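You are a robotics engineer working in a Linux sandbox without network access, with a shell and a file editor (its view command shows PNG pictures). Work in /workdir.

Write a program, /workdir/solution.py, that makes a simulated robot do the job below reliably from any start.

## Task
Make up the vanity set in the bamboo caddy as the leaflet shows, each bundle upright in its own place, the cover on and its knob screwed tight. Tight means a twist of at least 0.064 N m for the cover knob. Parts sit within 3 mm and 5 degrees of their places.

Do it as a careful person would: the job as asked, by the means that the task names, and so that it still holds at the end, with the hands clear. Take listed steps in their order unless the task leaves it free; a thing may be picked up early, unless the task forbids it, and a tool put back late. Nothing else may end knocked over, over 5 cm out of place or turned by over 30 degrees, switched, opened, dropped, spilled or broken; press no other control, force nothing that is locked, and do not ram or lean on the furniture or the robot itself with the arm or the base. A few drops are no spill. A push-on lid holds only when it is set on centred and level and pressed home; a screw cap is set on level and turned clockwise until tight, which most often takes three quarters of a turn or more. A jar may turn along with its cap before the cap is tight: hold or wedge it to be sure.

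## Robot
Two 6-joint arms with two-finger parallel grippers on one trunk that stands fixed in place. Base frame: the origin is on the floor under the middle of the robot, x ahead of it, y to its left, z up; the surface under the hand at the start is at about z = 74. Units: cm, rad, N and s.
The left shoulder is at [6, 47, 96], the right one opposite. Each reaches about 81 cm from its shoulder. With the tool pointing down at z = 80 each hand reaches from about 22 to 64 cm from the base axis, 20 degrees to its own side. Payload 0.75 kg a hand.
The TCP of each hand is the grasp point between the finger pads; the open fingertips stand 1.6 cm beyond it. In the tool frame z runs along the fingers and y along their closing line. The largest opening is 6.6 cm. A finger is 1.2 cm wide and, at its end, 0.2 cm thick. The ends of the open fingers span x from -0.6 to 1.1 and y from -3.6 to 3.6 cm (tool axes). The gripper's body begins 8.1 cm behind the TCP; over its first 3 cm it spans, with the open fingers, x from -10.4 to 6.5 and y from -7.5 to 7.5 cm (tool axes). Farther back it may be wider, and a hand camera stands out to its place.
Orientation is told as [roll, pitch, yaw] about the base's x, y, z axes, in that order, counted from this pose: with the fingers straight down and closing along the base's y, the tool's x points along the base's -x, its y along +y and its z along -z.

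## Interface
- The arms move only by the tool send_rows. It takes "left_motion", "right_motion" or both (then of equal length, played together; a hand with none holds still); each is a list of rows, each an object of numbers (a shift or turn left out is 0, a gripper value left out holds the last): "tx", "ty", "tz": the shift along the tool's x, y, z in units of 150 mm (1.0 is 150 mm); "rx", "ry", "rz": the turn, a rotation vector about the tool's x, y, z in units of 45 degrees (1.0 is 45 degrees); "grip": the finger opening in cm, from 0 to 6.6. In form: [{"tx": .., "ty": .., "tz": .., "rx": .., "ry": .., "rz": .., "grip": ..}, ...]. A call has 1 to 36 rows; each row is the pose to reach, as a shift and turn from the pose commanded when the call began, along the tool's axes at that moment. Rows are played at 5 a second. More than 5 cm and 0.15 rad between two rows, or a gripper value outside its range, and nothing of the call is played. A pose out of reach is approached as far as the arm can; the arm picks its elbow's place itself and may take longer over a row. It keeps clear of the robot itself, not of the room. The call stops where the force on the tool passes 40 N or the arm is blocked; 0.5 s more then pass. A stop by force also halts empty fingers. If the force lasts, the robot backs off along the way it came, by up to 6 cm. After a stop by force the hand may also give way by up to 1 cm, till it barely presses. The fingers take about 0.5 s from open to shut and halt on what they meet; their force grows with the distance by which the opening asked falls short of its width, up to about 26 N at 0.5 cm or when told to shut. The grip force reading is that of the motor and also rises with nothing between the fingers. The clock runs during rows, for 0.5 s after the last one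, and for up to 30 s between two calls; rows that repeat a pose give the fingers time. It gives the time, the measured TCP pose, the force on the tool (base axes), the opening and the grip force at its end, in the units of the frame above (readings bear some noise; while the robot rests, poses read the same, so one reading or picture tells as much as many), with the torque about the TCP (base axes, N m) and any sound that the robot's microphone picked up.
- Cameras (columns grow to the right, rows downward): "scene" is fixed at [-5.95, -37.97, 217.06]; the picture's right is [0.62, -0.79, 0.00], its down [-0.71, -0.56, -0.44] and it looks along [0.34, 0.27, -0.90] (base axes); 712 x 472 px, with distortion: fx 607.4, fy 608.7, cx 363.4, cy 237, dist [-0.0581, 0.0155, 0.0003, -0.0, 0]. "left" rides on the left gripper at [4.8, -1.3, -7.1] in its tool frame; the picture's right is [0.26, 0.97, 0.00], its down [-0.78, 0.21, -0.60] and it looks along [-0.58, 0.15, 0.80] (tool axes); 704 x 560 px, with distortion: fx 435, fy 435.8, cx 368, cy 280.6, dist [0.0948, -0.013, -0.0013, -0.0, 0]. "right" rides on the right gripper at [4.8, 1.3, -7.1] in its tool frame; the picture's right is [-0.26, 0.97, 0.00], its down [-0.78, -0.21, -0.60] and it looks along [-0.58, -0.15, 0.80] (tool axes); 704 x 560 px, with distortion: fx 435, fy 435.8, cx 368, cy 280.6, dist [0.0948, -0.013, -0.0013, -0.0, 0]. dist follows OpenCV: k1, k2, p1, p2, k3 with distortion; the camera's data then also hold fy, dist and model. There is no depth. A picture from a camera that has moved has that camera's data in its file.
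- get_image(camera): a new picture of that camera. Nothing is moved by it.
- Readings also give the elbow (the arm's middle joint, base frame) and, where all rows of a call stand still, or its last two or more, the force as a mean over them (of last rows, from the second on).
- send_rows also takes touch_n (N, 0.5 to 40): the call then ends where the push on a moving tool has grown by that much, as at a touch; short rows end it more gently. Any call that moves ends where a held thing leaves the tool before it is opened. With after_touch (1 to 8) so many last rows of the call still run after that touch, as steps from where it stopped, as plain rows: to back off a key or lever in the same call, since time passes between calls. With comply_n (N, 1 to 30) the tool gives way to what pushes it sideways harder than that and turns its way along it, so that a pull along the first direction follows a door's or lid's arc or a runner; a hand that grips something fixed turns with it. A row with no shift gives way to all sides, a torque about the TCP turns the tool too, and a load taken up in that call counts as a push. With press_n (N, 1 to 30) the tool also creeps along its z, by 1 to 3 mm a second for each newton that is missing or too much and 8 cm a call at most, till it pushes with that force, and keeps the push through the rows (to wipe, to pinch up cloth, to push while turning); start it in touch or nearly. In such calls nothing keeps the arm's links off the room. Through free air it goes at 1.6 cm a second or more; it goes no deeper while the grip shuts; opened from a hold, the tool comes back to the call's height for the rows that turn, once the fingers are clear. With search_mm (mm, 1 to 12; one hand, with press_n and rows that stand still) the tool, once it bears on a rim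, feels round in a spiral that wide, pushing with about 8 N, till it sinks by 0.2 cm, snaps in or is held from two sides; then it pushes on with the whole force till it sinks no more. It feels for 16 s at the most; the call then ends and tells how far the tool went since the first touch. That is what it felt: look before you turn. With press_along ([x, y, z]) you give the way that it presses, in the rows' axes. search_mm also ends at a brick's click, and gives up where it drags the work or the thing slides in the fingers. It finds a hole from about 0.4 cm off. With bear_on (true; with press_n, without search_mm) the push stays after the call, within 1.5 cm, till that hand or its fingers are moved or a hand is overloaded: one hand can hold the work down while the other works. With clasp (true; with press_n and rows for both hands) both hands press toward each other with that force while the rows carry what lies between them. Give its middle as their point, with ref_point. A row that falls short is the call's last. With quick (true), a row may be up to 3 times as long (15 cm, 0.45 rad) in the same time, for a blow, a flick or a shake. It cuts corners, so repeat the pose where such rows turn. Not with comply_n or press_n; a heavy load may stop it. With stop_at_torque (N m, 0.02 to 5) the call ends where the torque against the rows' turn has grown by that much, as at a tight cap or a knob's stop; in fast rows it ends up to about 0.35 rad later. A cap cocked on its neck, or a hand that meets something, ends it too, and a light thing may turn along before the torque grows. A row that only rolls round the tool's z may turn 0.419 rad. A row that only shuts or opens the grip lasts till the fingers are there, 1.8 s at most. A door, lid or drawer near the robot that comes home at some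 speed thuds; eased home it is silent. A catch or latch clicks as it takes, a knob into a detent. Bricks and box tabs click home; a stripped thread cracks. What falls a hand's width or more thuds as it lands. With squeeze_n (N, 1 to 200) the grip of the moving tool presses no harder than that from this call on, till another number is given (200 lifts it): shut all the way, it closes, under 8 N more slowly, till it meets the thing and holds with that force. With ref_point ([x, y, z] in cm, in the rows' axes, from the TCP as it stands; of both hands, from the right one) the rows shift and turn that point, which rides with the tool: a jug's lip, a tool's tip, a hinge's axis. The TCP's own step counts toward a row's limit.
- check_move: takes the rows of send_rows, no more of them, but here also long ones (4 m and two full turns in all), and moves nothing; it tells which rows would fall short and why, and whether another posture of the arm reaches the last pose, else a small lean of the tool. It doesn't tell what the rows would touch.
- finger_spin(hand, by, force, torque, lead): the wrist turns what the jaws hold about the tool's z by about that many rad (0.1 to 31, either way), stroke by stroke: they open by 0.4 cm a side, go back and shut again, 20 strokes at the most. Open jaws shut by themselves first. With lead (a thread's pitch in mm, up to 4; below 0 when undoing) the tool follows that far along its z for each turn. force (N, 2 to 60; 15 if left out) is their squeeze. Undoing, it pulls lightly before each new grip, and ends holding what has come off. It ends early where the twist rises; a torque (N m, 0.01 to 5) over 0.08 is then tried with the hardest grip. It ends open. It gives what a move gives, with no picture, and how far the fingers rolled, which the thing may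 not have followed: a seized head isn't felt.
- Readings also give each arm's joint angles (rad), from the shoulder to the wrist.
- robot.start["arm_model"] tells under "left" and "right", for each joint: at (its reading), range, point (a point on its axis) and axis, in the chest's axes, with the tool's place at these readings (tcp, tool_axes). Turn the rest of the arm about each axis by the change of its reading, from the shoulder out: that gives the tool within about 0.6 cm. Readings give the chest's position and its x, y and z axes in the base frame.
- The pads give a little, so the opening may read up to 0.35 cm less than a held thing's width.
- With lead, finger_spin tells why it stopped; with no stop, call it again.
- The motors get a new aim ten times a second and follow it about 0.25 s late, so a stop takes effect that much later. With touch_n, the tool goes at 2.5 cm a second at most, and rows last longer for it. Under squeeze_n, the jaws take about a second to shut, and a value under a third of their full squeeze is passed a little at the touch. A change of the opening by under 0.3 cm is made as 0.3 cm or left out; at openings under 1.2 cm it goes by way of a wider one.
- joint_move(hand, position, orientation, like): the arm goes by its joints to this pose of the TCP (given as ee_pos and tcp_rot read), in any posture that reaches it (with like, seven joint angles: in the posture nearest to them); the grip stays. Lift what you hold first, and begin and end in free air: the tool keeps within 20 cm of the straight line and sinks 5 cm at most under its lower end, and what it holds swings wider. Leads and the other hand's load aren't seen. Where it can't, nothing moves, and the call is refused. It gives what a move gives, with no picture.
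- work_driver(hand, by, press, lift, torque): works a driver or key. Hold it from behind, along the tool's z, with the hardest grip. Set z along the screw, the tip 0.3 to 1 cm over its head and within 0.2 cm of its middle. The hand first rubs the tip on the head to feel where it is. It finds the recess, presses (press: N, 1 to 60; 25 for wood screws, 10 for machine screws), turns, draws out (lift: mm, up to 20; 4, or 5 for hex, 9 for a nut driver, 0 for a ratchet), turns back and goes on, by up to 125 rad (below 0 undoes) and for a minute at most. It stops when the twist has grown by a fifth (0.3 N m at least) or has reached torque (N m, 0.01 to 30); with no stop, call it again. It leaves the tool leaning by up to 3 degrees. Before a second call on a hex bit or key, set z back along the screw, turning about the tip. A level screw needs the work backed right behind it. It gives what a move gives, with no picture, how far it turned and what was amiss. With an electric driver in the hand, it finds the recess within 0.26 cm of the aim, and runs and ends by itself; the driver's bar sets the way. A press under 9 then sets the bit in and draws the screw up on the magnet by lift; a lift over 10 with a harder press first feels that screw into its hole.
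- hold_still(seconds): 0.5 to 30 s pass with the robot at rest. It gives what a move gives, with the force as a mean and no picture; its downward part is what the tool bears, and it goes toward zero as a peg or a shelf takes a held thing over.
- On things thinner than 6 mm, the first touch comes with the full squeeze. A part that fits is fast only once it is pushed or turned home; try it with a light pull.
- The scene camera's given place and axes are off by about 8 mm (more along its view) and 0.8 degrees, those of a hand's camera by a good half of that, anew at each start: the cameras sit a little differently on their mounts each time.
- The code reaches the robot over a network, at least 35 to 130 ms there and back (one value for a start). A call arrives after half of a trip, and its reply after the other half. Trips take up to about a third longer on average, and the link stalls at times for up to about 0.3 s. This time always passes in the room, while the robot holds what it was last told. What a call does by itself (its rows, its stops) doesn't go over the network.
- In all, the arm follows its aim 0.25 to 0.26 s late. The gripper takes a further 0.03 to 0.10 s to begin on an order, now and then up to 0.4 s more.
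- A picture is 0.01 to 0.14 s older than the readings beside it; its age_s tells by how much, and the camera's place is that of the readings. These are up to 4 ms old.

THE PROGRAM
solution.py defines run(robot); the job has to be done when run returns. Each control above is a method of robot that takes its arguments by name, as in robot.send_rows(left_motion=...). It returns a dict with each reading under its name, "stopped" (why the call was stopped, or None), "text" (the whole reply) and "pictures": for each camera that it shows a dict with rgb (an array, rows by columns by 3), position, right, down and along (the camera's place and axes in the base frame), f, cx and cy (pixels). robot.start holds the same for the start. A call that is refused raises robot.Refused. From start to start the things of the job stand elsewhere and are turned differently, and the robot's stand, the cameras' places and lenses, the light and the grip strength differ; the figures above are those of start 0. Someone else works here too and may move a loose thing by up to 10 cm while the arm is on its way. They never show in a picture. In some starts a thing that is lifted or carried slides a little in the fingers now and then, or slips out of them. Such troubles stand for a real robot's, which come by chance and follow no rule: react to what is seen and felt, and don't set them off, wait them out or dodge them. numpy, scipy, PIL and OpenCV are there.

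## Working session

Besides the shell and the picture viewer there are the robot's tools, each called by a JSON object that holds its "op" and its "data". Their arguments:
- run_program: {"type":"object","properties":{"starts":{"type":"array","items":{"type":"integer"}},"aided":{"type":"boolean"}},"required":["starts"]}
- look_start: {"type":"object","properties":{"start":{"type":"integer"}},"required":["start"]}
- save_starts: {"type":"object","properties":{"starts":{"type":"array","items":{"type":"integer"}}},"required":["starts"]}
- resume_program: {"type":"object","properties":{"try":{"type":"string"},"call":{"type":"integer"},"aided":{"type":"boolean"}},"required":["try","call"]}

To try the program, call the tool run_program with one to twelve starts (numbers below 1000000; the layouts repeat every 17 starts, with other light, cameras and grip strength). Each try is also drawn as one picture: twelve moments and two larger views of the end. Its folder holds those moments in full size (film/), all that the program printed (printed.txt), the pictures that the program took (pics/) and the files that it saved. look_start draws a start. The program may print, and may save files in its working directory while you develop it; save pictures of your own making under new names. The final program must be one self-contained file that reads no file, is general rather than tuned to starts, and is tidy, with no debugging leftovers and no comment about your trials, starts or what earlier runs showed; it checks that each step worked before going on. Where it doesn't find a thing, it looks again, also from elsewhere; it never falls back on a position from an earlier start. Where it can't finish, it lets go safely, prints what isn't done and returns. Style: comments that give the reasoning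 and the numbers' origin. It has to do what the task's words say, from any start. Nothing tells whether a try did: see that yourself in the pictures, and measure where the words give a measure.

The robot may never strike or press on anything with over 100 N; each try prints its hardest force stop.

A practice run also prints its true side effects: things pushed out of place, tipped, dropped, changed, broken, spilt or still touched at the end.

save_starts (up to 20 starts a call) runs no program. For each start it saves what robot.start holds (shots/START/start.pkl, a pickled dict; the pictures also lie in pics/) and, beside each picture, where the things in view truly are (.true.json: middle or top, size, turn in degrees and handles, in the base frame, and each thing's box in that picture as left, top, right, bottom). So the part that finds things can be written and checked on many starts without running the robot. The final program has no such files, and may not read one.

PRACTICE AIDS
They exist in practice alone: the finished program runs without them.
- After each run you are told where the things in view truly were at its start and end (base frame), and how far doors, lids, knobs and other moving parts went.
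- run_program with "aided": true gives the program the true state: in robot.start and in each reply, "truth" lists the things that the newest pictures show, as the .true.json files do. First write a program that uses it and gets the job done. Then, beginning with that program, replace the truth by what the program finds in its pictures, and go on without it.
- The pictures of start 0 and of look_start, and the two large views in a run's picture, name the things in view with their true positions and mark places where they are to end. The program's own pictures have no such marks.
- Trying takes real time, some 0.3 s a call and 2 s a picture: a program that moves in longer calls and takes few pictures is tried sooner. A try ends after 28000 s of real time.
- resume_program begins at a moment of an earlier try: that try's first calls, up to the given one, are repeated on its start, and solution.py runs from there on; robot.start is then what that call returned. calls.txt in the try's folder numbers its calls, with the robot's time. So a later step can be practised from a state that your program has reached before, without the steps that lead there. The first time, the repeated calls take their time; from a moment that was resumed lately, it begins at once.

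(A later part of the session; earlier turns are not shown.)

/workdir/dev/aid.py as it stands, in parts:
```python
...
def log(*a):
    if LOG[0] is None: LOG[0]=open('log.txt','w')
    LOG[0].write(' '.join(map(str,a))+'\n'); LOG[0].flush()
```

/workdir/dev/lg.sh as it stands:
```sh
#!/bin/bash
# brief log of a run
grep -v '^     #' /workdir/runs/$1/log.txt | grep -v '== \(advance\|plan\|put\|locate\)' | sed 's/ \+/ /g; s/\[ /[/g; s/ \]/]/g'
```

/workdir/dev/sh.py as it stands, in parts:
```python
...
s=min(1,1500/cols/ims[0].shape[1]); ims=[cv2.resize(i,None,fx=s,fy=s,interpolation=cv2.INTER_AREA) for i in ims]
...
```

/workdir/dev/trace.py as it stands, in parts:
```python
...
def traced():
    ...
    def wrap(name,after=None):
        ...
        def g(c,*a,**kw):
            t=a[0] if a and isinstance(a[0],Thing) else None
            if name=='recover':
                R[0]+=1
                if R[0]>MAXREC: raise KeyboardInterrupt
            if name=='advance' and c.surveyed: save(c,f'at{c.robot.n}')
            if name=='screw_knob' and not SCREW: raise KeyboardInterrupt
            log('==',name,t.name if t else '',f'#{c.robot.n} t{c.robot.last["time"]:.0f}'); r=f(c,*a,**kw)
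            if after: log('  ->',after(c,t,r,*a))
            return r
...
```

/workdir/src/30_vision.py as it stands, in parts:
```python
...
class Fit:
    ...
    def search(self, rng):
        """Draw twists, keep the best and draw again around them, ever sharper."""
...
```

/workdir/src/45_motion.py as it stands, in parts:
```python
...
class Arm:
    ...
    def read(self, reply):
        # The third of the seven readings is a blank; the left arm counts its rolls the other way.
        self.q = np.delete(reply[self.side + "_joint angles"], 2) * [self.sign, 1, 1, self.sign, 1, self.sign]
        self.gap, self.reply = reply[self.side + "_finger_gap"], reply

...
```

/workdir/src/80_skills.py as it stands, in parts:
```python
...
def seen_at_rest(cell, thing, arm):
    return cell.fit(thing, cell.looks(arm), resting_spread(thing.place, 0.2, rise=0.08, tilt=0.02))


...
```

{"op": "run_program", "data": {"starts": [40,85,91,70,72,76,80,84], "aided": true}}

```text
start 40: the program ran to its end; ended at 1261 s after 625 calls; force stops 0; side effects: none; picture: runs/043_start40/film.png
truly, at the start (base frame, cm): divider middle [49.3, -13.1, 78.5], turned -88.0 degrees; pink swab bundle middle [37.8, 36.3, 75.8], turned -174.0 degrees; blue banded pad stack middle [64.8, -1.7, 77.4], turned -84.0 degrees; black swab bundle middle [33.4, 19.7, 78.6], turned -41.0 degrees; clear cover middle [59.3, 11.4, 78.3], turned -115.0 degrees; cover knob middle [41.7, -22.4, 76.2], turned -21.0 degrees; bamboo caddy middle [43.8, 1.7, 76.9], turned -88.0 degrees; vanity set kitting board middle [44.8, 1.7, 75.2], turned -88.0 degrees
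truly, at the end (base frame, cm): divider middle [43.8, 4.2, 78.8], turned -88.0 degrees; divider middle [43.9, -0.8, 78.8], turned -88.0 degrees; pink swab bundle middle [43.8, 6.7, 79.2], turned 59.0 degrees; blue banded pad stack middle [43.9, 1.8, 78.9], turned 13.0 degrees; black swab bundle middle [43.9, -3.3, 79.2], turned 15.0 degrees; clear cover middle [43.8, 1.7, 81.5], turned -89.0 degrees; cover knob middle [43.8, 1.7, 85.2], turned -114.0 degrees
The vanity set is made up.
['pin 0,2/59', 'blu -1,1/13', 'bla 0,-1/15']
calls 625 robot 1261s real 2375s cpu 100 {'send_rows': 2011, 'get_image': 180}

start 85: the program ran to its end; ended at 1250 s after 608 calls; force stops 0; side effects: none; picture: runs/043_start85/film.png
truly, at the start (base frame, cm): divider middle [47.9, -21.4, 78.5], turned -95.0 degrees; divider middle [47.4, -27.4, 78.5], turned -95.0 degrees; pink swab bundle middle [46.9, 18.6, 78.6], turned 121.0 degrees; blue banded pad stack middle [62.0, -24.7, 76.3], turned 83.0 degrees; black swab bundle middle [35.3, -15.1, 78.6], turned -142.0 degrees; clear cover middle [58.0, -9.7, 78.3], turned 70.0 degrees; cover knob middle [41.5, 9.9, 76.2], turned -27.0 degrees; bamboo caddy middle [44.3, -6.1, 76.9], turned -95.0 degrees; vanity set kitting board middle [45.3, -6.1, 75.2], turned -95.0 degrees; vanity set leaflet middle [78.8, -6.4, 87.3], turned -101.0 degrees
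truly, at the end (base frame, cm): divider middle [44.0, -8.6, 78.8], turned 85.0 degrees; divider middle [44.4, -3.6, 78.8], turned -95.0 degrees; pink swab bundle middle [44.8, -1.2, 79.2], turned 43.0 degrees; blue banded pad stack middle [44.2, -6.2, 78.9], turned 5.0 degrees; black swab bundle middle [43.8, -11.1, 79.2], turned -148.0 degrees; clear cover middle [44.2, -6.1, 81.5], turned 84.0 degrees; cover knob middle [44.2, -6.1, 85.2], turned 54.0 degrees
The vanity set is made up.
['pin 1,2/43', 'blu 1,0/5', 'bla 0,0/-148']
calls 608 robot 1250s real 2340s cpu 98 {'send_rows': 1935, 'get_image': 221}

start 91: the program ran to its end; ended at 1265 s after 649 calls; force stops 0; side effects: none; picture: runs/043_start91/film.png
truly, at the start (base frame, cm): divider middle [49.3, -13.1, 78.5], turned -88.0 degrees; divider middle [49.5, -19.1, 78.5], turned -88.0 degrees; pink swab bundle middle [37.8, 36.3, 75.8], turned -174.0 degrees; blue banded pad stack middle [64.8, -1.7, 77.4], turned -84.0 degrees; black swab bundle middle [33.4, 19.7, 78.6], turned -41.0 degrees; clear cover middle [59.3, 11.4, 78.3], turned -115.0 degrees; cover knob middle [41.7, -22.4, 76.2], turned -21.0 degrees; bamboo caddy middle [43.8, 1.7, 76.9], turned -88.0 degrees; vanity set kitting board middle [44.8, 1.7, 75.2], turned -88.0 degrees
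truly, at the end (base frame, cm): divider middle [43.7, 4.2, 78.8], turned -88.0 degrees; divider middle [43.9, -0.7, 78.8], turned -88.0 degrees; pink swab bundle middle [43.9, 6.9, 79.2], turned 59.0 degrees; blue banded pad stack middle [43.8, 1.8, 78.9], turned 0.0 degrees; black swab bundle middle [43.9, -3.3, 79.2], turned 177.0 degrees; clear cover middle [43.8, 1.8, 81.5], turned -89.0 degrees; cover knob middle [43.8, 1.8, 85.2], turned -61.0 degrees
The vanity set is made up.
['pin -1,3/59', 'blu 0,0/0', 'bla 1,-1/177']
calls 649 robot 1265s real 2425s cpu 97 {'send_rows': 2091, 'get_image': 151}

start 70: the program ran to its end; ended at 1044 s after 510 calls; force stops 0; side effects: none; picture: runs/043_start70/film.png
truly, at the start (base frame, cm): divider middle [58.0, -19.6, 78.5], turned -84.0 degrees; divider middle [58.6, -25.6, 78.5], turned -84.0 degrees; pink swab bundle middle [38.8, 0.9, 78.6], turned -151.0 degrees; blue banded pad stack middle [58.5, 13.4, 78.3], turned 99.0 degrees; black swab bundle middle [41.1, 12.8, 78.6], turned -176.0 degrees; clear cover middle [62.1, -0.2, 78.3], turned 76.0 degrees; cover knob middle [41.3, -13.0, 76.2], turned -64.0 degrees; bamboo caddy middle [51.5, -5.2, 76.9], turned -84.0 degrees; vanity set kitting board middle [52.5, -5.1, 75.2], turned -84.0 degrees
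truly, at the end (base frame, cm): divider middle [51.7, -7.6, 78.8], turned -85.0 degrees; divider middle [51.2, -2.7, 78.8], turned -84.0 degrees; pink swab bundle middle [51.0, -0.1, 79.2], turned 149.0 degrees; blue banded pad stack middle [51.4, -5.0, 78.9], turned 31.0 degrees; black swab bundle middle [51.9, -10.1, 79.2], turned -150.0 degrees; clear cover middle [51.4, -5.2, 81.5], turned -84.0 degrees; cover knob middle [51.4, -5.2, 85.2], turned 13.0 degrees
The vanity set is made up.
['pin -0,0/149', 'blu -1,-1/31', 'bla 0,-1/-150']
calls 510 robot 1044s real 2093s cpu 80 {'send_rows': 1776, 'get_image': 151}

start 72: the program ran to its end; ended at 1035 s after 503 calls; force stops 0; side effects: none; picture: runs/043_start72/film.png
truly, at the start (base frame, cm): divider middle [49.6, -22.0, 78.5], turned -94.0 degrees; divider middle [49.1, -27.9, 78.5], turned -94.0 degrees; pink swab bundle middle [43.6, 16.3, 78.6], turned 67.0 degrees; blue banded pad stack middle [57.1, 8.2, 78.3], turned 138.0 degrees; black swab bundle middle [32.2, -13.0, 78.6], turned -31.0 degrees; clear cover middle [60.6, -7.3, 78.3], turned -75.0 degrees; cover knob middle [34.3, -2.3, 76.2], turned -131.0 degrees; bamboo caddy middle [45.7, -6.6, 76.9], turned -94.0 degrees; vanity set kitting board middle [46.7, -6.7, 75.2], turned -94.0 degrees
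truly, at the end (base frame, cm): divider middle [45.5, -9.2, 78.8], turned 86.0 degrees; divider middle [45.9, -4.1, 78.8], turned -94.0 degrees; pink swab bundle middle [46.0, -1.7, 79.2], turned -70.0 degrees; blue banded pad stack middle [45.5, -6.6, 78.9], turned 107.0 degrees; black swab bundle middle [45.2, -11.6, 79.2], turned -134.0 degrees; clear cover middle [45.6, -6.7, 81.5], turned -94.0 degrees; cover knob middle [45.6, -6.7, 85.2], turned 178.0 degrees
The vanity set is made up.
['pin 1,1/-70', 'blu 0,-1/107', 'bla 0,-1/-134']
calls 503 robot 1035s real 2004s cpu 79 {'send_rows': 1711, 'get_image': 124}

start 76: the program ran to its end; ended at 1051 s after 501 calls; force stops 0; side effects: none; picture: runs/043_start76/film.png
truly, at the start (base frame, cm): divider middle [52.2, -3.2, 78.5], turned -84.0 degrees; divider middle [52.8, -9.1, 78.5], turned -84.0 degrees; pink swab bundle middle [24.5, 19.5, 75.8], turned -86.0 degrees; blue banded pad stack middle [53.3, 45.7, 75.9], turned -172.0 degrees; black swab bundle middle [37.2, 6.6, 78.6], turned 40.0 degrees; clear cover middle [60.4, -15.2, 78.1], turned 180.0 degrees; cover knob middle [46.9, -6.4, 76.2], turned -137.0 degrees; bamboo caddy middle [45.7, 11.2, 76.9], turned -84.0 degrees; vanity set kitting board middle [46.7, 11.3, 75.2], turned -84.0 degrees; vanity set leaflet middle [79.2, 22.9, 87.3], turned -74.0 degrees
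truly, at the end (base frame, cm): divider middle [45.5, 13.7, 78.8], turned -84.0 degrees; divider middle [45.9, 8.7, 78.8], turned -84.0 degrees; pink swab bundle middle [45.2, 16.3, 79.2], turned 129.0 degrees; blue banded pad stack middle [45.6, 11.3, 78.9], turned 130.0 degrees; black swab bundle middle [46.1, 6.3, 79.2], turned 118.0 degrees; clear cover middle [45.7, 11.2, 81.5], turned -84.0 degrees; cover knob middle [45.7, 11.2, 85.2], turned -106.0 degrees; bamboo caddy middle [45.7, 11.3, 76.9], turned -84.0 degrees
stopped in row 33 (right hand): the held thing left the tool; the commanded pose is now the measured one
The vanity set is made up.
['pin -0,0/129', 'blu -0,-1/130', 'bla 0,-1/118']
calls 501 robot 1051s real 2026s cpu 79 {'send_rows': 1736, 'get_image': 124}

start 80: the program ran to its end; ended at 567 s after 246 calls; force stops 0; side effects: none; picture: runs/043_start80/film.png
truly, at the start (base frame, cm): divider middle [59.2, -20.5, 78.5], turned -87.0 degrees; divider middle [59.5, -26.5, 78.5], turned -87.0 degrees; pink swab bundle middle [32.5, 4.1, 75.8], turned 90.0 degrees; blue banded pad stack middle [71.9, 14.2, 77.4], turned 82.0 degrees; black swab bundle middle [45.8, -7.6, 78.6], turned -136.0 degrees; clear cover middle [65.5, -5.9, 78.3], turned -114.0 degrees; cover knob middle [40.9, 10.9, 76.2], turned 64.0 degrees; bamboo caddy middle [53.5, -5.8, 76.9], turned -87.0 degrees; vanity set kitting board middle [54.5, -5.7, 75.2], turned -87.0 degrees
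truly, at the end (base frame, cm): divider middle [53.7, -8.3, 78.8], turned -88.0 degrees; divider middle [53.5, -3.3, 78.8], turned -88.0 degrees; pink swab bundle middle [53.4, -0.8, 79.2], turned -143.0 degrees; blue banded pad stack middle [73.8, 4.6, 75.9], turned 10.0 degrees; black swab bundle middle [45.8, -7.6, 78.6], turned -136.0 degrees; clear cover middle [65.5, -5.9, 78.3], turned -114.0 degrees; cover knob middle [40.9, 10.9, 76.2], turned 64.0 degrees
the left divider catches
the right arm does not reach
the pad stack is not where it was
no arm can move the pad stack as needed
no arm can move the pad stack as needed
no arm can move the pad stack as needed
no arm can move the pad stack as needed
no arm can move the pad stack as needed
no arm can move the pad stack as needed
Not done: pad stack, black bundle, cover, knob.
['pin 1,2/-143']
calls 246 robot 567s real 1062s cpu 76 {'send_rows': 811, 'get_image': 91}

start 84: the program ran to its end; ended at 1144 s after 556 calls; force stops 0; side effects: none; picture: runs/043_start84/film.png
truly, at the start (base frame, cm): divider middle [47.7, -15.9, 78.5], turned -88.0 degrees; divider middle [47.9, -21.9, 78.5], turned -88.0 degrees; pink swab bundle middle [45.4, 13.4, 78.6], turned 73.0 degrees; blue banded pad stack middle [55.4, 13.3, 78.3], turned -99.0 degrees; black swab bundle middle [31.8, 15.0, 78.6], turned -109.0 degrees; clear cover middle [58.0, -5.9, 78.3], turned -82.0 degrees; cover knob middle [23.8, -17.0, 75.3], turned 61.0 degrees; bamboo caddy middle [42.2, -1.1, 76.9], turned -88.0 degrees; vanity set kitting board middle [43.2, -1.0, 75.2], turned -88.0 degrees
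truly, at the end (base frame, cm): divider middle [42.1, 1.4, 78.8], turned -88.0 degrees; divider middle [42.2, -3.6, 78.8], turned -88.0 degrees; pink swab bundle middle [42.0, 3.9, 79.2], turned 76.0 degrees; blue banded pad stack middle [42.1, -1.0, 78.9], turned -139.0 degrees; black swab bundle middle [42.3, -6.0, 79.2], turned -79.0 degrees; clear cover middle [42.1, -1.1, 81.5], turned -88.0 degrees; cover knob middle [42.1, -1.1, 85.2], turned 47.0 degrees
the knob is not where it was
The vanity set is made up.
['pin -0,1/76', 'blu -1,0/-139', 'bla -1,0/-79']
calls 556 robot 1144s real 2121s cpu 118 {'send_rows': 1798, 'get_image': 148}
```

```bash
cd /workdir; for s in 40 85 91; do echo == $s; dev/lg.sh 043_start$s | grep 'v[0-9]* #[0-9]* pink\|== inspect\|WALK' | tail -12 | sed 's/ tilt(.*) yaw [-0-9.]* |/ |/' | cut -c1-170; done;  dev/lg.sh 043_start80 | grep -A14 -m1 'take pad' | cut -c1-200; tail -3 runs/043_start91/printed.txt; grep -i -m5 "turn\|thread" runs/043_start91/calls.txt | head -3
```

```text
== 40
v085 #526 pink ok1 B0.7 T90/0.48 d0.03/0 [-4.96 -0.12 4.42] | true [-5.11 -0.22 4.3] tilt 0 yaw 147
v086 #535 pink ok0 B0.8 T187/0.63 B0.8 T135/0.69 d0.21/0 [-4.97 0.03 12.7] | true [-5. 0.17 12.7] tilt 1 yaw 147
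v087 #539 pink ok2 B0.8 T136/0.70 B0.6 T178/0.68 d0.02/0 [-4.91 0.07 8.6] | true [-5. 0.07 8.5] tilt 0 yaw 147
v088 #544 pink ok0 B0.8 T112/0.67 B0.6 T117/0.69 d0.03/1 [-4.96 0. 5.02] | true [-5. 0.07 5.] tilt 0 yaw 146
v089 #553 pink ok2 B0.8 T124/0.69 B0.6 T110/0.55 d0.08/0 [-4.99 0.09 4.43] | true [-5. 0.07 4.3] tilt 0 yaw 147
v090 #556 pink ok0 B0.8 T137/0.72 B0.8 T83/0.46 d0.04/1 [-5.02 0.11 4.42] | true [-5. 0.07 4.3] tilt 0 yaw 147
== inspect #556 t1115
v091 #562 pink ok0 B0.8 T107/0.56 B0.8 T106/0.61 d0.02/0 [-5.02 0.09 4.43] | true [-5. 0.07 4.3] tilt 0 yaw 147
WALK #610 cad0 z76.9 pin 0,2/59 blu -1,1/13 bla 0,-1/15 cover (81.5, 0)
WALK #616 cad0 z76.9 pin 0,2/59 blu 0,1/13 bla 0,-1/15 cover (81.5, 0)
== inspect #619 t1242
v103 #624 pink ok0 B0.8 T148/0.49 B0.6 T68/0.51 d0.03/0 [-5. 0.09 4.42] | true [-5. 0.17 4.3] tilt 0 yaw 147
== 85
v062 #389 pink ok0 B0.7 T143/0.62 B0.9 T114/0.40 d0.09/0 [-5. 0.08 4.39] | true [-5.02 0.06 4.3] tilt 0 yaw 138
v063 #392 pink ok1 B0.8 T143/0.69 B0.9 T136/0.64 d0.02/0 [-4.99 0.09 4.4] | true [-5.02 0.06 4.3] tilt 0 yaw 138
== inspect #392 t736
v064 #398 pink ok0 B0.7 T135/0.68 B0.8 T160/0.70 d0.02/0 [-4.97 0.08 4.39] | true [-5.02 0.06 4.3] tilt 0 yaw 138
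WALK #531 cad0 z76.9 pin 1,1/43 blu 1,-1/5 bla -1,0/-147 cover (81.5, 0)
WALK #532 cad1 z76.9 pin 1,1/43^ blu 1,-1/5^ bla 0,0/-147^ cover (81.6, 1)
== inspect #564 t1143
v082 #569 pink ok0 B0.8 T138/0.51 B0.6 T159/0.61 d0.02/0 [-4.97 0.08 4.4] | true [-4.92 -0.03 4.3] tilt 0 yaw 138
WALK #581 cad0 z76.9 pin -0,2/43 blu 1,0/5 bla -1,0/-147 cover (81.5, 0)
WALK #587 cad0 z76.9 pin 1,1/43 blu 1,0/5 bla -1,0/-147 cover (81.5, 0)
== inspect #597 t1221
v088 #602 pink ok1 B0.6 T44/0.25 B0.7 T148/0.60 d0.01/0 [-4.97 0.09 4.41] | true [-4.92 0.07 4.3] tilt 0 yaw 138
== 91
v080 #523 pink ok2 B0.7 T92/0.49 B0.6 T165/0.50 d0.03/0 [-5.06 0.17 4.41] | true [-5.1 0.18 4.3] tilt 0 yaw 147
WALK #563 cad0 z76.9 pin -1,1/59 blu -0,-1/0 bla 1,-2/177 cover (81.5, 0)
WALK #566 cad0 z76.9 pin 0,2/59 blu 0,0/0 bla 1,-1/178 cover (81.5, 0)
WALK #579 cad0 z76.9 pin -1,1/60 blu -1,-1/1 bla 0,-1/178 cover (81.6, 0)
WALK #581 cad0 z76.9 pin 0,2/59 blu 0,0/0 bla 1,-1/177 cover (81.5, 0)
== inspect #585 t1144
v086 #590 pink ok0 B0.7 T116/0.59 B0.5 T67/0.49 d0.03/0 [-5.03 0.17 4.41] | true [-5.1 0.18 4.3] tilt 0 yaw 147
WALK #631 cad0 z76.9 pin -1,3/59 blu 0,0/0 bla 1,-1/177 cover (81.5, 0)
WALK #633 cad0 z76.9 pin 0,2/60 blu 0,0/1 bla 1,-1/178 cover (81.6, 1)
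WALK #640 cad0 z76.9 pin -1,3/59 blu 0,0/0 bla 1,-1/177 cover (81.6, 0)
== inspect #643 t1246
v092 #648 pink ok0 B0.8 T122/0.59 B0.6 T102/0.38 d0.04/0 [-5.06 0.16 4.4] | true [-5.19 0.28 4.3] tilt 0 yaw 147
== take pad stack #178 t368
v022 #181 pad s MISS0 B0.9 T114/0.02 d0.00/0 [-19.12 19.23 2.55] tilt(-0.0,-0.0) yaw 52.3 | true [-9.32 20.82 1.] tilt 90 yaw 97
!! the pad stack is not where it was
== recover #181 t377
== seek pad stack #183 t382
 -> 0.48 [-9.39 20.76 0.92] tilt(56.7,7.9) yaw 8.0
 -> NONE
 -> NONE
!! no arm can move the pad stack as needed
== recover #193 t408
== seek pad stack #193 t408
 -> 0.44 [-9.39 20.71 0.92] tilt(56.8,7.8) yaw 7.8
 -> NONE
 -> NONE
!! no arm can move the pad stack as needed
The vanity set is made up.
['pin -1,3/59', 'blu 0,0/0', 'bla 1,-1/177']
calls 649 robot 1265s real 2425s cpu 97 {'send_rows': 2091, 'get_image': 151}
```

```bash
cd /workdir && for s in 40 85 91 70 72 76 84; do echo "== $s: $(grep '^== \(take\|inspect\|screw\|seek\|recover\|set_down\)' runs/043_start$s/log.txt | sed 's/== //; s/ t[0-9]*$//; s/ bundle//; s/ divider//; s/ stack//; s/take //; s/set_down.*/down/; s/screw_knob/screw/; s/ *#/#/' | tr '\n' ' ')"; done; sed 's/ \+/ /g' runs/043_start80/log.txt | grep -B3 -A6 -m1 'take pad' | cut -c1-160; python3 - <<'E'
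import cv2,glob,numpy as np
F=sorted(glob.glob('/workdir/runs/043_start80/pics/*.png')); S=[f for f in F if 'scene' in f]; i=F.index(S[3]); print(F[i-1:i+5])
ims=[cv2.resize(cv2.imread(f),(600,440)) for f in (S[1],S[3],F[i-1],F[i+2])]
cv2.imwrite('/tmp/s.png',np.vstack([np.hstack(ims[:2]),np.hstack(ims[2:])]))
E
```

```text
== 40: left#35 right#74 pink#118 pad#151 down pad#177 black#228 inspect#271 cover#277 down cover#300 knob#332 screw#361 inspect#457 cover#462 down pad#486 inspect#515 pink#521 inspect#556 cover#562 screw#590 inspect#619 
== 85: seek black#35 left#66 right#107 pink#146 pad#255 down pad#281 black#318 inspect#355 pink#361 inspect#392 cover#398 knob#428 screw#464 inspect#564 screw#569 inspect#597 
== 91: left#34 right#70 pink#111 pad#144 down pad#167 pad#241 black#286 inspect#325 cover#331 down cover#354 knob#387 screw#421 inspect#518 screw#523 inspect#585 screw#590 inspect#643 
== 70: left#34 right#70 pink#116 pad#149 black#187 inspect#248 cover#254 down cover#276 knob#306 screw#339 inspect#457 screw#462 inspect#504 
== 72: left#35 right#76 pink#116 pad#154 black#213 inspect#244 cover#251 down cover#275 knob#304 screw#332 inspect#433 screw#438 inspect#492 
== 76: left#34 right#74 pink#118 pad#151 down pad#172 black#216 inspect#248 cover#254 down recover#268 seek cover#270 inspect#280 cover#285 knob#316 screw#348 inspect#436 screw#441 inspect#495 
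== 84: left#35 right#76 pink#116 pad#150 black#213 inspect#244 cover#250 down cover#272 knob#307 recover#312 seek knob#314 inspect#324 knob#329 down knob#354 screw#391 inspect#492 screw#497 inspect#545 
== advance #178 t368
== plan pad stack #178 t368
 -> left 8.7 w3.7 52u 52u stop [-12. -10. 3.45] tilt(0.0,0.0) yaw -30.0
== take pad stack #178 t368
 #179 r n17 q2 2.11 lag[-10 -12 2 9 -1 -15] F[2. 2. 2.] M-0.04 gap 6.61 [ 35.66 -27.56 27.14] 
 #180 l n15 q2 1.30 lag[ -1 9 22 -33 -5 13] F[ 5. -2. -3.] M-0.02 gap 5.63 [-22.87 14.29 8.37] 
v022 #181 pad s MISS0 B0.9 T114/0.02 d0.00/0 [-19.12 19.23 2.55] tilt(-0.0,-0.0) yaw 52.3 | true [-9.32 20.82 1. ] tilt 90 yaw 97
!! the pad stack is not where it was
== recover #181 t377
 #182 l n3 q2 1.30 lag[ -1 9 22 -28 -1 14] F[ 3. -1. -3.] M0.06 gap 6.61 [-22.78 14.21 8.33] 
['/workdir/runs/043_start80/pics/106_right.png', '/workdir/runs/043_start80/pics/115_scene.png', '/workdir/runs/043_start80/pics/117_right.png', '/workdir/runs/043_start80/pics/119_right.png', '/workdir/runs/043_start80/pics/122_right.png', '/workdir/runs/043_start80/pics/124_right.png']
```

View /tmp/s.png

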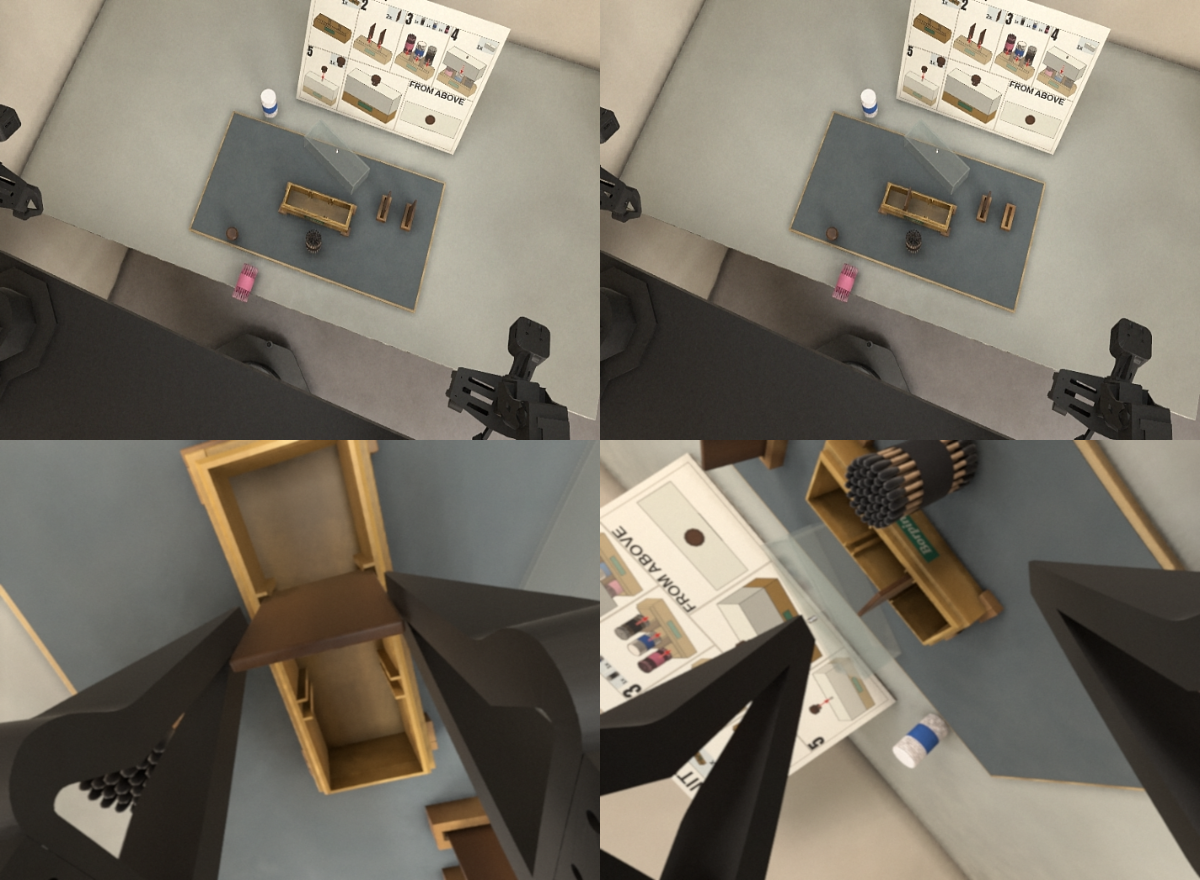

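```bash
cd /workdir && ls runs/043_start80/pics | grep 'scene.png' | tr '\n' ' '; ls runs/043_start80/pics | head -8 | tr '\n' ' '; ls runs/043_start80/film | tr '\n' ' '; grep -h SOUND runs/043_*/log.txt | sort | uniq -c; python3 - <<'E'
import cv2,glob,numpy as np
F=sorted(glob.glob('/workdir/runs/043_start80/pics/*.png')); S=[f for f in F if 'scene' in f]; i=F.index(S[4]); print(F[i-1:i+5])
ims=[cv2.resize(cv2.imread(f),(600,440)) for f in (S[4],F[i-1],F[i+1],F[i+2])]
cv2.imwrite('/tmp/s.png',np.vstack([np.hstack(ims[:2]),np.hstack(ims[2:])]))
E
```

```text
000_scene.png 004_scene.png 005_scene.png 115_scene.png 216_scene.png 227_scene.png 238_scene.png 250_scene.png 261_scene.png 272_scene.png 000_left.json 000_left.png 000_right.json 000_right.png 000_scene.json 000_scene.png 004_scene.json 004_scene.png 00_0s.png 01_16s.png 02_55s.png 03_86s.png 04_145s.png 05_182s.png 06_232s.png 07_296s.png 08_373s.png 09_441s.png 10_507s.png 11_567s.png ['/workdir/runs/043_start80/pics/212_left.png', '/workdir/runs/043_start80/pics/216_scene.png', '/workdir/runs/043_start80/pics/218_left.png', '/workdir/runs/043_start80/pics/220_left.png', '/workdir/runs/043_start80/pics/222_left.png', '/workdir/runs/043_start80/pics/224_left.png']
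```

View /tmp/s.png

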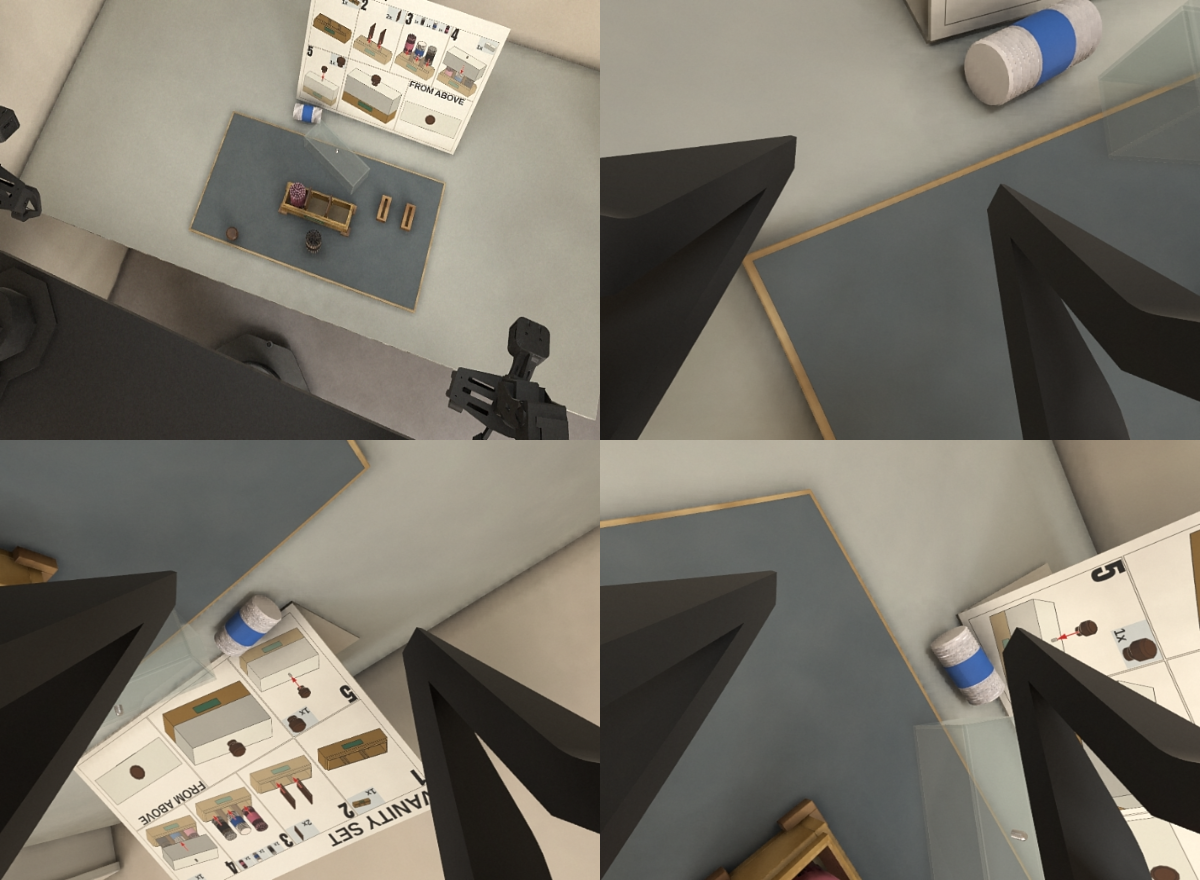

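View /workdir/runs/043_start80/film/08_373s.png

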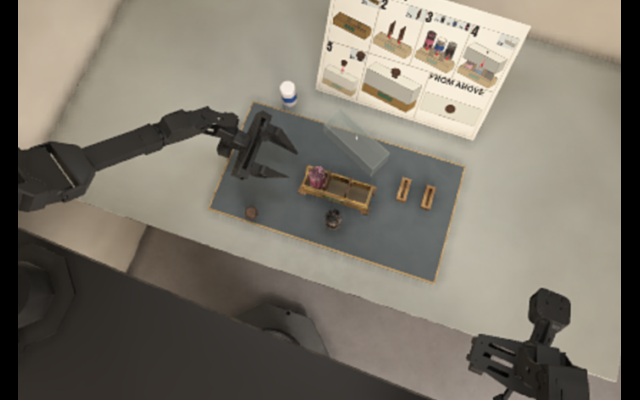

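```bash
cd /workdir && sed -n '178,182p' runs/043_start80/calls.txt; grep -h -B1 'not where it was' runs/0[23]*/log.txt runs/043*/log.txt | grep MISS | sed 's/ \+/ /g; s/B[0-9.]* T[0-9/.]* d[0-9./]*//; s/ tilt(.*) yaw [-0-9.]* |/ |/' | cut -c1-150
```

```text
178 368.2 s get_image
179 373.5 s send_rows
180 377.1 s send_rows
181 377.2 s get_image
182 378.8 s send_rows
v001 #36 left divider MISS B449/0.90 T60/0.38 tw[0. 0. 0. 0. 0. 0.] [15. 5.03 3.6 ] | true [15.02 4.96 3.6 ] tilt 0 yaw 0
v078 #1149 left divider MISS B242/0.95 T98/0.29 tw[0. 0. 0. 0. 0. 0.] [20.43 4.65 3.21] | true [15.02 4.96 3.6 ] tilt 0 yaw 0
v049 #273 knob MISS0  [ 15.36 -18.88 0.4 ] | true [ 15.25 -18.94 0.4 ] tilt 180 yaw 149
v022 #162 pad s MISS0  [17.12 19.36 1.38] | true [16.99 19.25 1.4 ] tilt 81 yaw 178
v021 #146 pad s MISS0  [-17.82 8.88 3.45] | true [-24.73 12.45 3.4 ] tilt 0 yaw 174
v046 #310 black MISS0  [ 4.83 -0.11 4.33] | true [ 4.82 -0.1 4.3 ] tilt 0 yaw -69
v053 #355 black MISS0  [ 4.92 -0.2 4.33] | true [ 4.81 -0.2 4.3 ] tilt 0 yaw -70
v054 #369 black MISS0  [ 4.89 -0.29 4.35] | true [ 4.81 -0.2 4.3 ] tilt 0 yaw -70
v024 #178 pad s MISS0  [ 4.12 20.86 2.55] | true [-0.5 23.03 2.5 ] tilt 0 yaw 4
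v022 #181 pad s MISS0  [-19.12 19.23 2.55] | true [-9.32 20.82 1. ] tilt 90 yaw 97
v057 #312 knob MISS0  [ 15.3 -18.85 0.39] | true [ 15.25 -18.94 0.4 ] tilt 180 yaw 149
```

```bash
cd /workdir && cat > dev/tight.py <<'E'
import re,sys,glob
for f in sorted(glob.glob(f'/workdir/runs/{sys.argv[1]}*/log.txt')):
    L=open(f).read().split('== screw_knob')[2:]
    for part in L:
        part=part.split('-> tight')[0]; out=[]; prev=None
        for m in re.finditer(r'#(\d+) . n(\d+) q2 \S+ lag\[(.*?)\] F\[.*?\] M(\S+) gap (\S+) \[.*?\] ?(.*)',part):
            if float(m[5])<3.1 and int(m[2])>4: out.append(f"{m[2]}:"+(f"S{re.search(r'row (\d+)',m[6])[1]}" if m[6] else '-')+f"({prev}>{m[4]})".replace('0.','.'))
            prev=m[4]
        print(f.split('/')[3][4:],*out)
E
python3 dev/tight.py 043; grep -h -m1 'torque' runs/043_start40/log.txt | cut -c80-400; dev/lg.sh 043_start85 | grep 'v0[12][0-9] #[0-9]* pink\|v03[0-9] #[0-9]* pink' | sed 's/B[0-9.]* T[0-9]*\///g; s/ yaw [-0-9.]*//g; s/ pink//' | cut -c1-150
```

```text
start40 28:-(.02>.07) 27:S12(-.07>-.12) 16:S5(.07>-.12)
start70 23:-(.03>.05) 23:S16(.04>-.15) 17:-(-.02>.15) 23:S4(.0>-.08) 17:S5(-.03>-.16)
start72 29:-(-.01>.08) 29:S10(.02>-.06) 16:-(.04>.12) 29:S3(-.06>-.13) 16:-(-.02>.06) 29:S4(-.09>-.15) 16:S6(-.03>-.04)
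start76 29:-(-.07>.06) 29:S12(-.01>-.15) 17:-(.06>.1) 29:S4(-.04>-.17) 16:-(-.02>.1) 29:S4(-.06>-.13) 16:S6(.07>-.09)
start84 29:-(.0>.02) 29:S8(.04>-.12) 16:-(-.03>.24) 29:S3(-.03>-.15) 16:S3(.01>-.14)
start85 29:-(.08>.05) 29:S8(-.09>-.09) 16:S16(.06>.08)
start91 28:-(.04>.04) 27:-(.05>.19) 27:-(.02>.22) 27:-(-.02>.15) 27:S4(-.02>-.16) 16:-(-.08>.12) 27:S11(.0>-.15) 16:-(.01>.09)
start91 27:S4(.06>-.18) 16:-(.03>.1) 27:S5(.03>-.12) 17:-(-.04>.11) 28:S4(-.05>-.13) 16:S7(.02>-.06)
-0.03 10.81] stopped in row 12 (left hand): the torque grew by the amount asked; the commanded pose is now the measured one
v015 #150 ok0 0.57 d0.05/0 [-24.8 0.49 3.76] tilt(-0.0,-0.0) | true [-24.83 0.44 3.7] tilt 0
v016 #152 ok0 0.72 d0.03/0 [-24.79 0.48 3.78] tilt(-0.0,-0.0) | true [-24.83 0.44 3.7] tilt 0
v017 #165 ok2 0.74 0.71 d0.20/2 [-4.91 0.14 12.6] tilt(-0.5,1.0) | true [-5.03 0.16 12.5] tilt 0
v018 #172 ok2 0.85 0.68 d0.07/2 [-4.94 0.02 8.89] tilt(-0.6,1.7) | true [-5.02 0.06 8.8] tilt 1
v019 #176 ok0 0.81 0.69 d0.02/1 [-4.88 0.01 5.1] tilt(-1.1,-0.7) | true [-5.02 0.06 5.] tilt 3
v020 #181 ok2 0.70 0.67 d0.34/1 [-5.2 0.21 4.44] tilt(-0.0,1.4) | true [-5.34 0.24 4.3] tilt 0
v021 #186 ok0 0.77 0.69 d0.18/1 [-5.1 -0.02 4.86] tilt(-0.6,-1.1) | true [-5.22 -0.05 4.8] tilt 3
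v022 #196 ok0 0.63 0.68 d0.23/1 [-5.11 0.28 4.38] tilt(0.9,-0.0) | true [-5.14 0.25 4.3] tilt 0
v023 #201 ok2 0.70 0.79 d0.12/1 [-5.01 0.02 4.71] tilt(-0.9,-0.4) | true [-5.12 0.05 4.6] tilt 2
v024 #206 ok2 0.72 0.70 d0.13/1 [-5.13 0.07 4.43] tilt(0.0,1.4) | true [-5.23 0.14 4.3] tilt 0
v025 #212 ok0 0.74 0.76 d0.11/1 [-4.93 -0.07 4.7] tilt(-1.0,-0.3) | true [-5.02 -0.04 4.6] tilt 2
v026 #216 ok0 0.71 0.70 d0.21/1 [-5.15 0.13 4.42] tilt(0.5,0.2) | true [-5.23 0.14 4.3] tilt 0
v027 #221 ok2 0.72 0.60 d0.09/1 [-4.94 -0.1 4.69] tilt(0.3,0.8) | true [-5.12 -0.05 4.6] tilt 2
v028 #231 ok2 0.70 0.69 d0.22/2 [-5.03 0.22 4.48] tilt(0.6,1.9) | true [-5.14 0.25 4.3] tilt 0
v029 #236 ok0 0.67 0.72 d0.08/2 [-5.03 -0.08 4.56] tilt(-0.8,-1.5) | true [-5.12 -0.05 4.5] tilt 3
v030 #241 ok0 0.67 0.62 d0.17/1 [-5.15 0.14 4.43] tilt(0.6,0.4) | true [-5.23 0.14 4.3] tilt 0
v031 #246 ok2 0.79 0.73 d0.13/1 [-5.07 0.02 4.55] tilt(0.1,0.9) | true [-5.22 0.04 4.4] tilt 1
v032 #255 ok1 0.77 0.51 d0.16/1 [-5.08 0.14 4.44] tilt(-0.5,0.3) | true [-5.23 0.14 4.3] tilt 0
```

```bash
cd /workdir && cat > dev/rel.py <<'E'
import re,sys,glob,numpy as np
A=[];B=[];N=[];E=[]
for f in sorted(sum([glob.glob(f'/workdir/runs/{p}*/log.txt') for p in sys.argv[1:]],[])):
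    for part in open(f).read().split('== insert_bundle')[1:]:
        part=part.split('== advance')[0]; gx={'pin':-5,'pad':0,'bla':5}[part[1:4]]
        P=[np.array(m[1].split(),float)[:2]-(gx,0) for m in re.finditer(r'== seen_at_rest.*\nv.* ok.* d[\d.]+/\d+ \[(.*?)\]',part)]
        if not P: continue
        E.append(np.linalg.norm(P[-1])); P=P[:-1]; N.append(len(P)); A+=P[:-1]; B+=P[1:]
A,B=np.array(A),np.array(B); print('releases',np.bincount(N),'slope',(A*B).sum()/(A*A).sum(),'rms',A.std(),B.std(),'final',np.percentile(E,[50,90,100]))
E
python3 dev/rel.py 043 032 030; dev/lg.sh 043_start85 | sed -n '1,12p' | cut -c1-120;  dev/lg.sh 043_start84 | grep -A8 'take knob #307' | cut -c1-170; grep -h WALK runs/043_start40/log.txt | head -5;  sed 's/ \+/ /g' runs/043_start40/log.txt | grep -A16 '== screw_knob  #361\|== screw_knob #361' | cut -c1-130
```

```text
releases [ 0 33  6  5  2  0  1] slope 0.5011454753722796 rms 0.13921246258639708 0.11127148919319016 final [0.08602325 0.1497274  0.17117243]
 -> 0.43 [21.03 4.99 3.6] tilt(0.0,0.0) yaw 1.0
 -> 0.42 [15.03 4.97 3.6] tilt(0.0,0.0) yaw 0.3
 -> 0.38 [-24.8 0.54 3.75] tilt(-0.0,0.0) yaw 24.4
 -> 0.54 [17.07 19.29 1.36] tilt(0.7,56.3) yaw 89.2
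 -> 0.27 LOST
 -> 0.54 [-15.72 -4.2 1.3] tilt(-0.0,0.0) yaw -89.6
 -> 0.51 [2.41 13.95 2.9] tilt(-0.0,-0.0) yaw -15.8
== seek black bundle #35 t86
 -> 0.34 [9.8 -8.12 3.75] tilt(0.0,0.0) yaw 5.0
 -> right 0.6 w4.3 10d 10d goal
== take left divider #66 t192
v001 #68 left ok0 B0.8 T85/0.86 d0.04/1 [21.01 5. 3.57] tilt(-0.1,0.1) yaw 0.2 | true [20.95 4.94 3.6] tilt 0 yaw 0
== take knob #307 t548
v056 #310 knob ok1 B1.0 T181/0.39 d0.13/0 [15.3 -18.85 0.39] tilt(0.0,0.0) yaw 51.7 | true [15.25 -18.94 0.4] tilt 180 yaw 149
v057 #312 knob MISS0 B1.0 T185/0.25 d0.00/0 [15.3 -18.85 0.39] tilt(0.0,0.0) yaw 51.7 | true [15.25 -18.94 0.4] tilt 180 yaw 149
!! the knob is not where it was
== recover #312 t572
== seek knob #314 t577
 -> 0.42 [15.27 -18.89 0.4] tilt(0.0,0.0) yaw -88.9
== inspect #324 t598
v058 #329 pink ok0 B0.8 T94/0.67 B0.8 T158/0.61 d0.03/0 [-4.94 0.03 4.41] tilt(-0.5,-0.2) yaw 15.1 | true [-4.9 0.07 4.3] tilt 0 yaw 164
WALK #417 cad0 z76.9 pin -1,-2/58 blu -2,-3/14 bla -0,-3/13 cover (81.5, 0)
WALK #429 cad0 z76.9 pin -0,-1/58 blu -1,-2/14 bla 1,-2/13 cover (81.5, 0)
WALK #474 cad0 z76.9 pin -1,-2/59 blu -3,-2/14 bla -1,-2/15 cover (87.2, 1)
WALK #610 cad0 z76.9 pin 0,2/59 blu -1,1/13 bla 0,-1/15 cover (81.5, 0)
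WALK #616 cad0 z76.9 pin 0,2/59 blu 0,1/13 bla 0,-1/15 cover (81.5, 0)
== screw_knob #361 t678
== best_stroke #361 t678
 -> left lean 20 span 140
 #362 r n19 q2 2.10 lag[ 19 4 0 -15 -2 16] F[2. 1. 2.] M-0.04 gap 4.58 [ 42.88 -17.78 27.27] 
 #363 l n23 q2 0.62 lag[ 3 5 -13 5 11 9] F[-1. 2. -0.] M-0.02 gap 4.61 [ 1.02 -2.43 18.65] 
v063 #364 knob ok0 B0.7 T167/0.83 d0.07/0 [-0.11 -0.04 10.92] tilt(-0.1,0.2) yaw -70.1 | true [-0.1 0. 10.9] tilt 0 yaw -28
 #365 l n8 q2 0.71 lag[ -9 7 -23 6 13 10] F[ 0. -1. 1.] M-0.02 gap 4.61 [ 0.56 -1.64 15.48] 
v064 #366 knob ok0 B0.6 T168/0.80 d0.05/0 [-0.08 -0.07 10.89] tilt(-0.1,0.3) yaw -70.3 | true [-0.1 0. 10.9] tilt 0 yaw -28
 #367 l n6 q2 0.74 lag[ -7 5 -23 5 13 9] F[-0. -1. 1.] M-0.03 gap 4.61 [ 0.35 -1.12 14.45] 
 #368 l n9 q2 0.78 lag[ -5 10 -30 0 19 14] F[-1. 2. 1.] M-0.01 gap 4.61 [-0.09 0.01 11.25] 
 #369 l n3 q2 0.78 lag[ 5 7 -11 1 7 5] F[1. 0. 1.] M0.0 gap 4.61 [-0.04 0.12 11.3 ] 
 #370 l n3 q2 0.78 lag[ 6 32 -22 1 12 1] F[ 5. -7. -0.] M0.04 gap 4.61 [-0.1 0.08 11.2 ] 
 #371 l n3 q2 0.79 lag[ 4 28 -17 3 9 6] F[ 5. -6. 0.] M-0.01 gap 2.66 [-0.06 0.01 11.3 ] 
 #372 l n2 q2 0.79 lag[ 4 28 -15 3 9 6] F[ 5. -6. -0.] M-0.01 gap 2.64 [-0.1 -0.01 11.23] 
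 #373 l n2 q2 0.79 lag[ 4 28 -15 3 9 6] F[ 4. -6. 0.] M-0.04 gap 2.64 [-0.1 -0.01 11.23] 
 #374 l n27 q2 0.85 lag[ -5 -3 6 8 -1 -10] F[-6. 4. -0.] M0.07 gap 2.66 [-0.18 -0.02 11.27] 
 #375 l n1 q2 0.85 lag[-5 6 -6 4 4 -1] F[-6. 4. 0.] M0.06 gap 2.66 [-0.18 -0.02 11.27] 
```

```bash
cd /workdir && cat dev/sh.py; python3 - <<'E'
import cv2,glob,numpy as np
F=['runs/043_start84/v056a.jpg','runs/043_start84/v057a.jpg']+sorted(glob.glob('runs/043_start85/pics/0[23]*right.png'))[2:6:2]
ims=[cv2.resize(cv2.imread(f),(704,560)) for f in F]
cv2.imwrite('/tmp/s.png',np.vstack([np.hstack(ims[:2]),np.hstack(ims[2:])]))
E
```

```text
import sys,cv2,numpy as np,glob
d=sys.argv[1]; names=sys.argv[2:]; ims=[]
for n in names:
    for f in sorted(glob.glob(f'/workdir/runs/{d}*/{n}*.jpg')): ims.append(cv2.imread(f))
cols=2 if len(ims)<=4 else 3 if len(ims)<=9 else 4
s=min(1,1500/cols/ims[0].shape[1]); ims=[cv2.resize(i,None,fx=s,fy=s,interpolation=cv2.INTER_AREA) for i in ims]
h=max(i.shape[0] for i in ims); w=max(i.shape[1] for i in ims); W=np.zeros((h*((len(ims)+cols-1)//cols),w*cols,3),np.uint8)
for k,i in enumerate(ims): W[k//cols*h:k//cols*h+i.shape[0],k%cols*w:k%cols*w+i.shape[1]]=i
cv2.imwrite('/tmp/s.png',W)
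```

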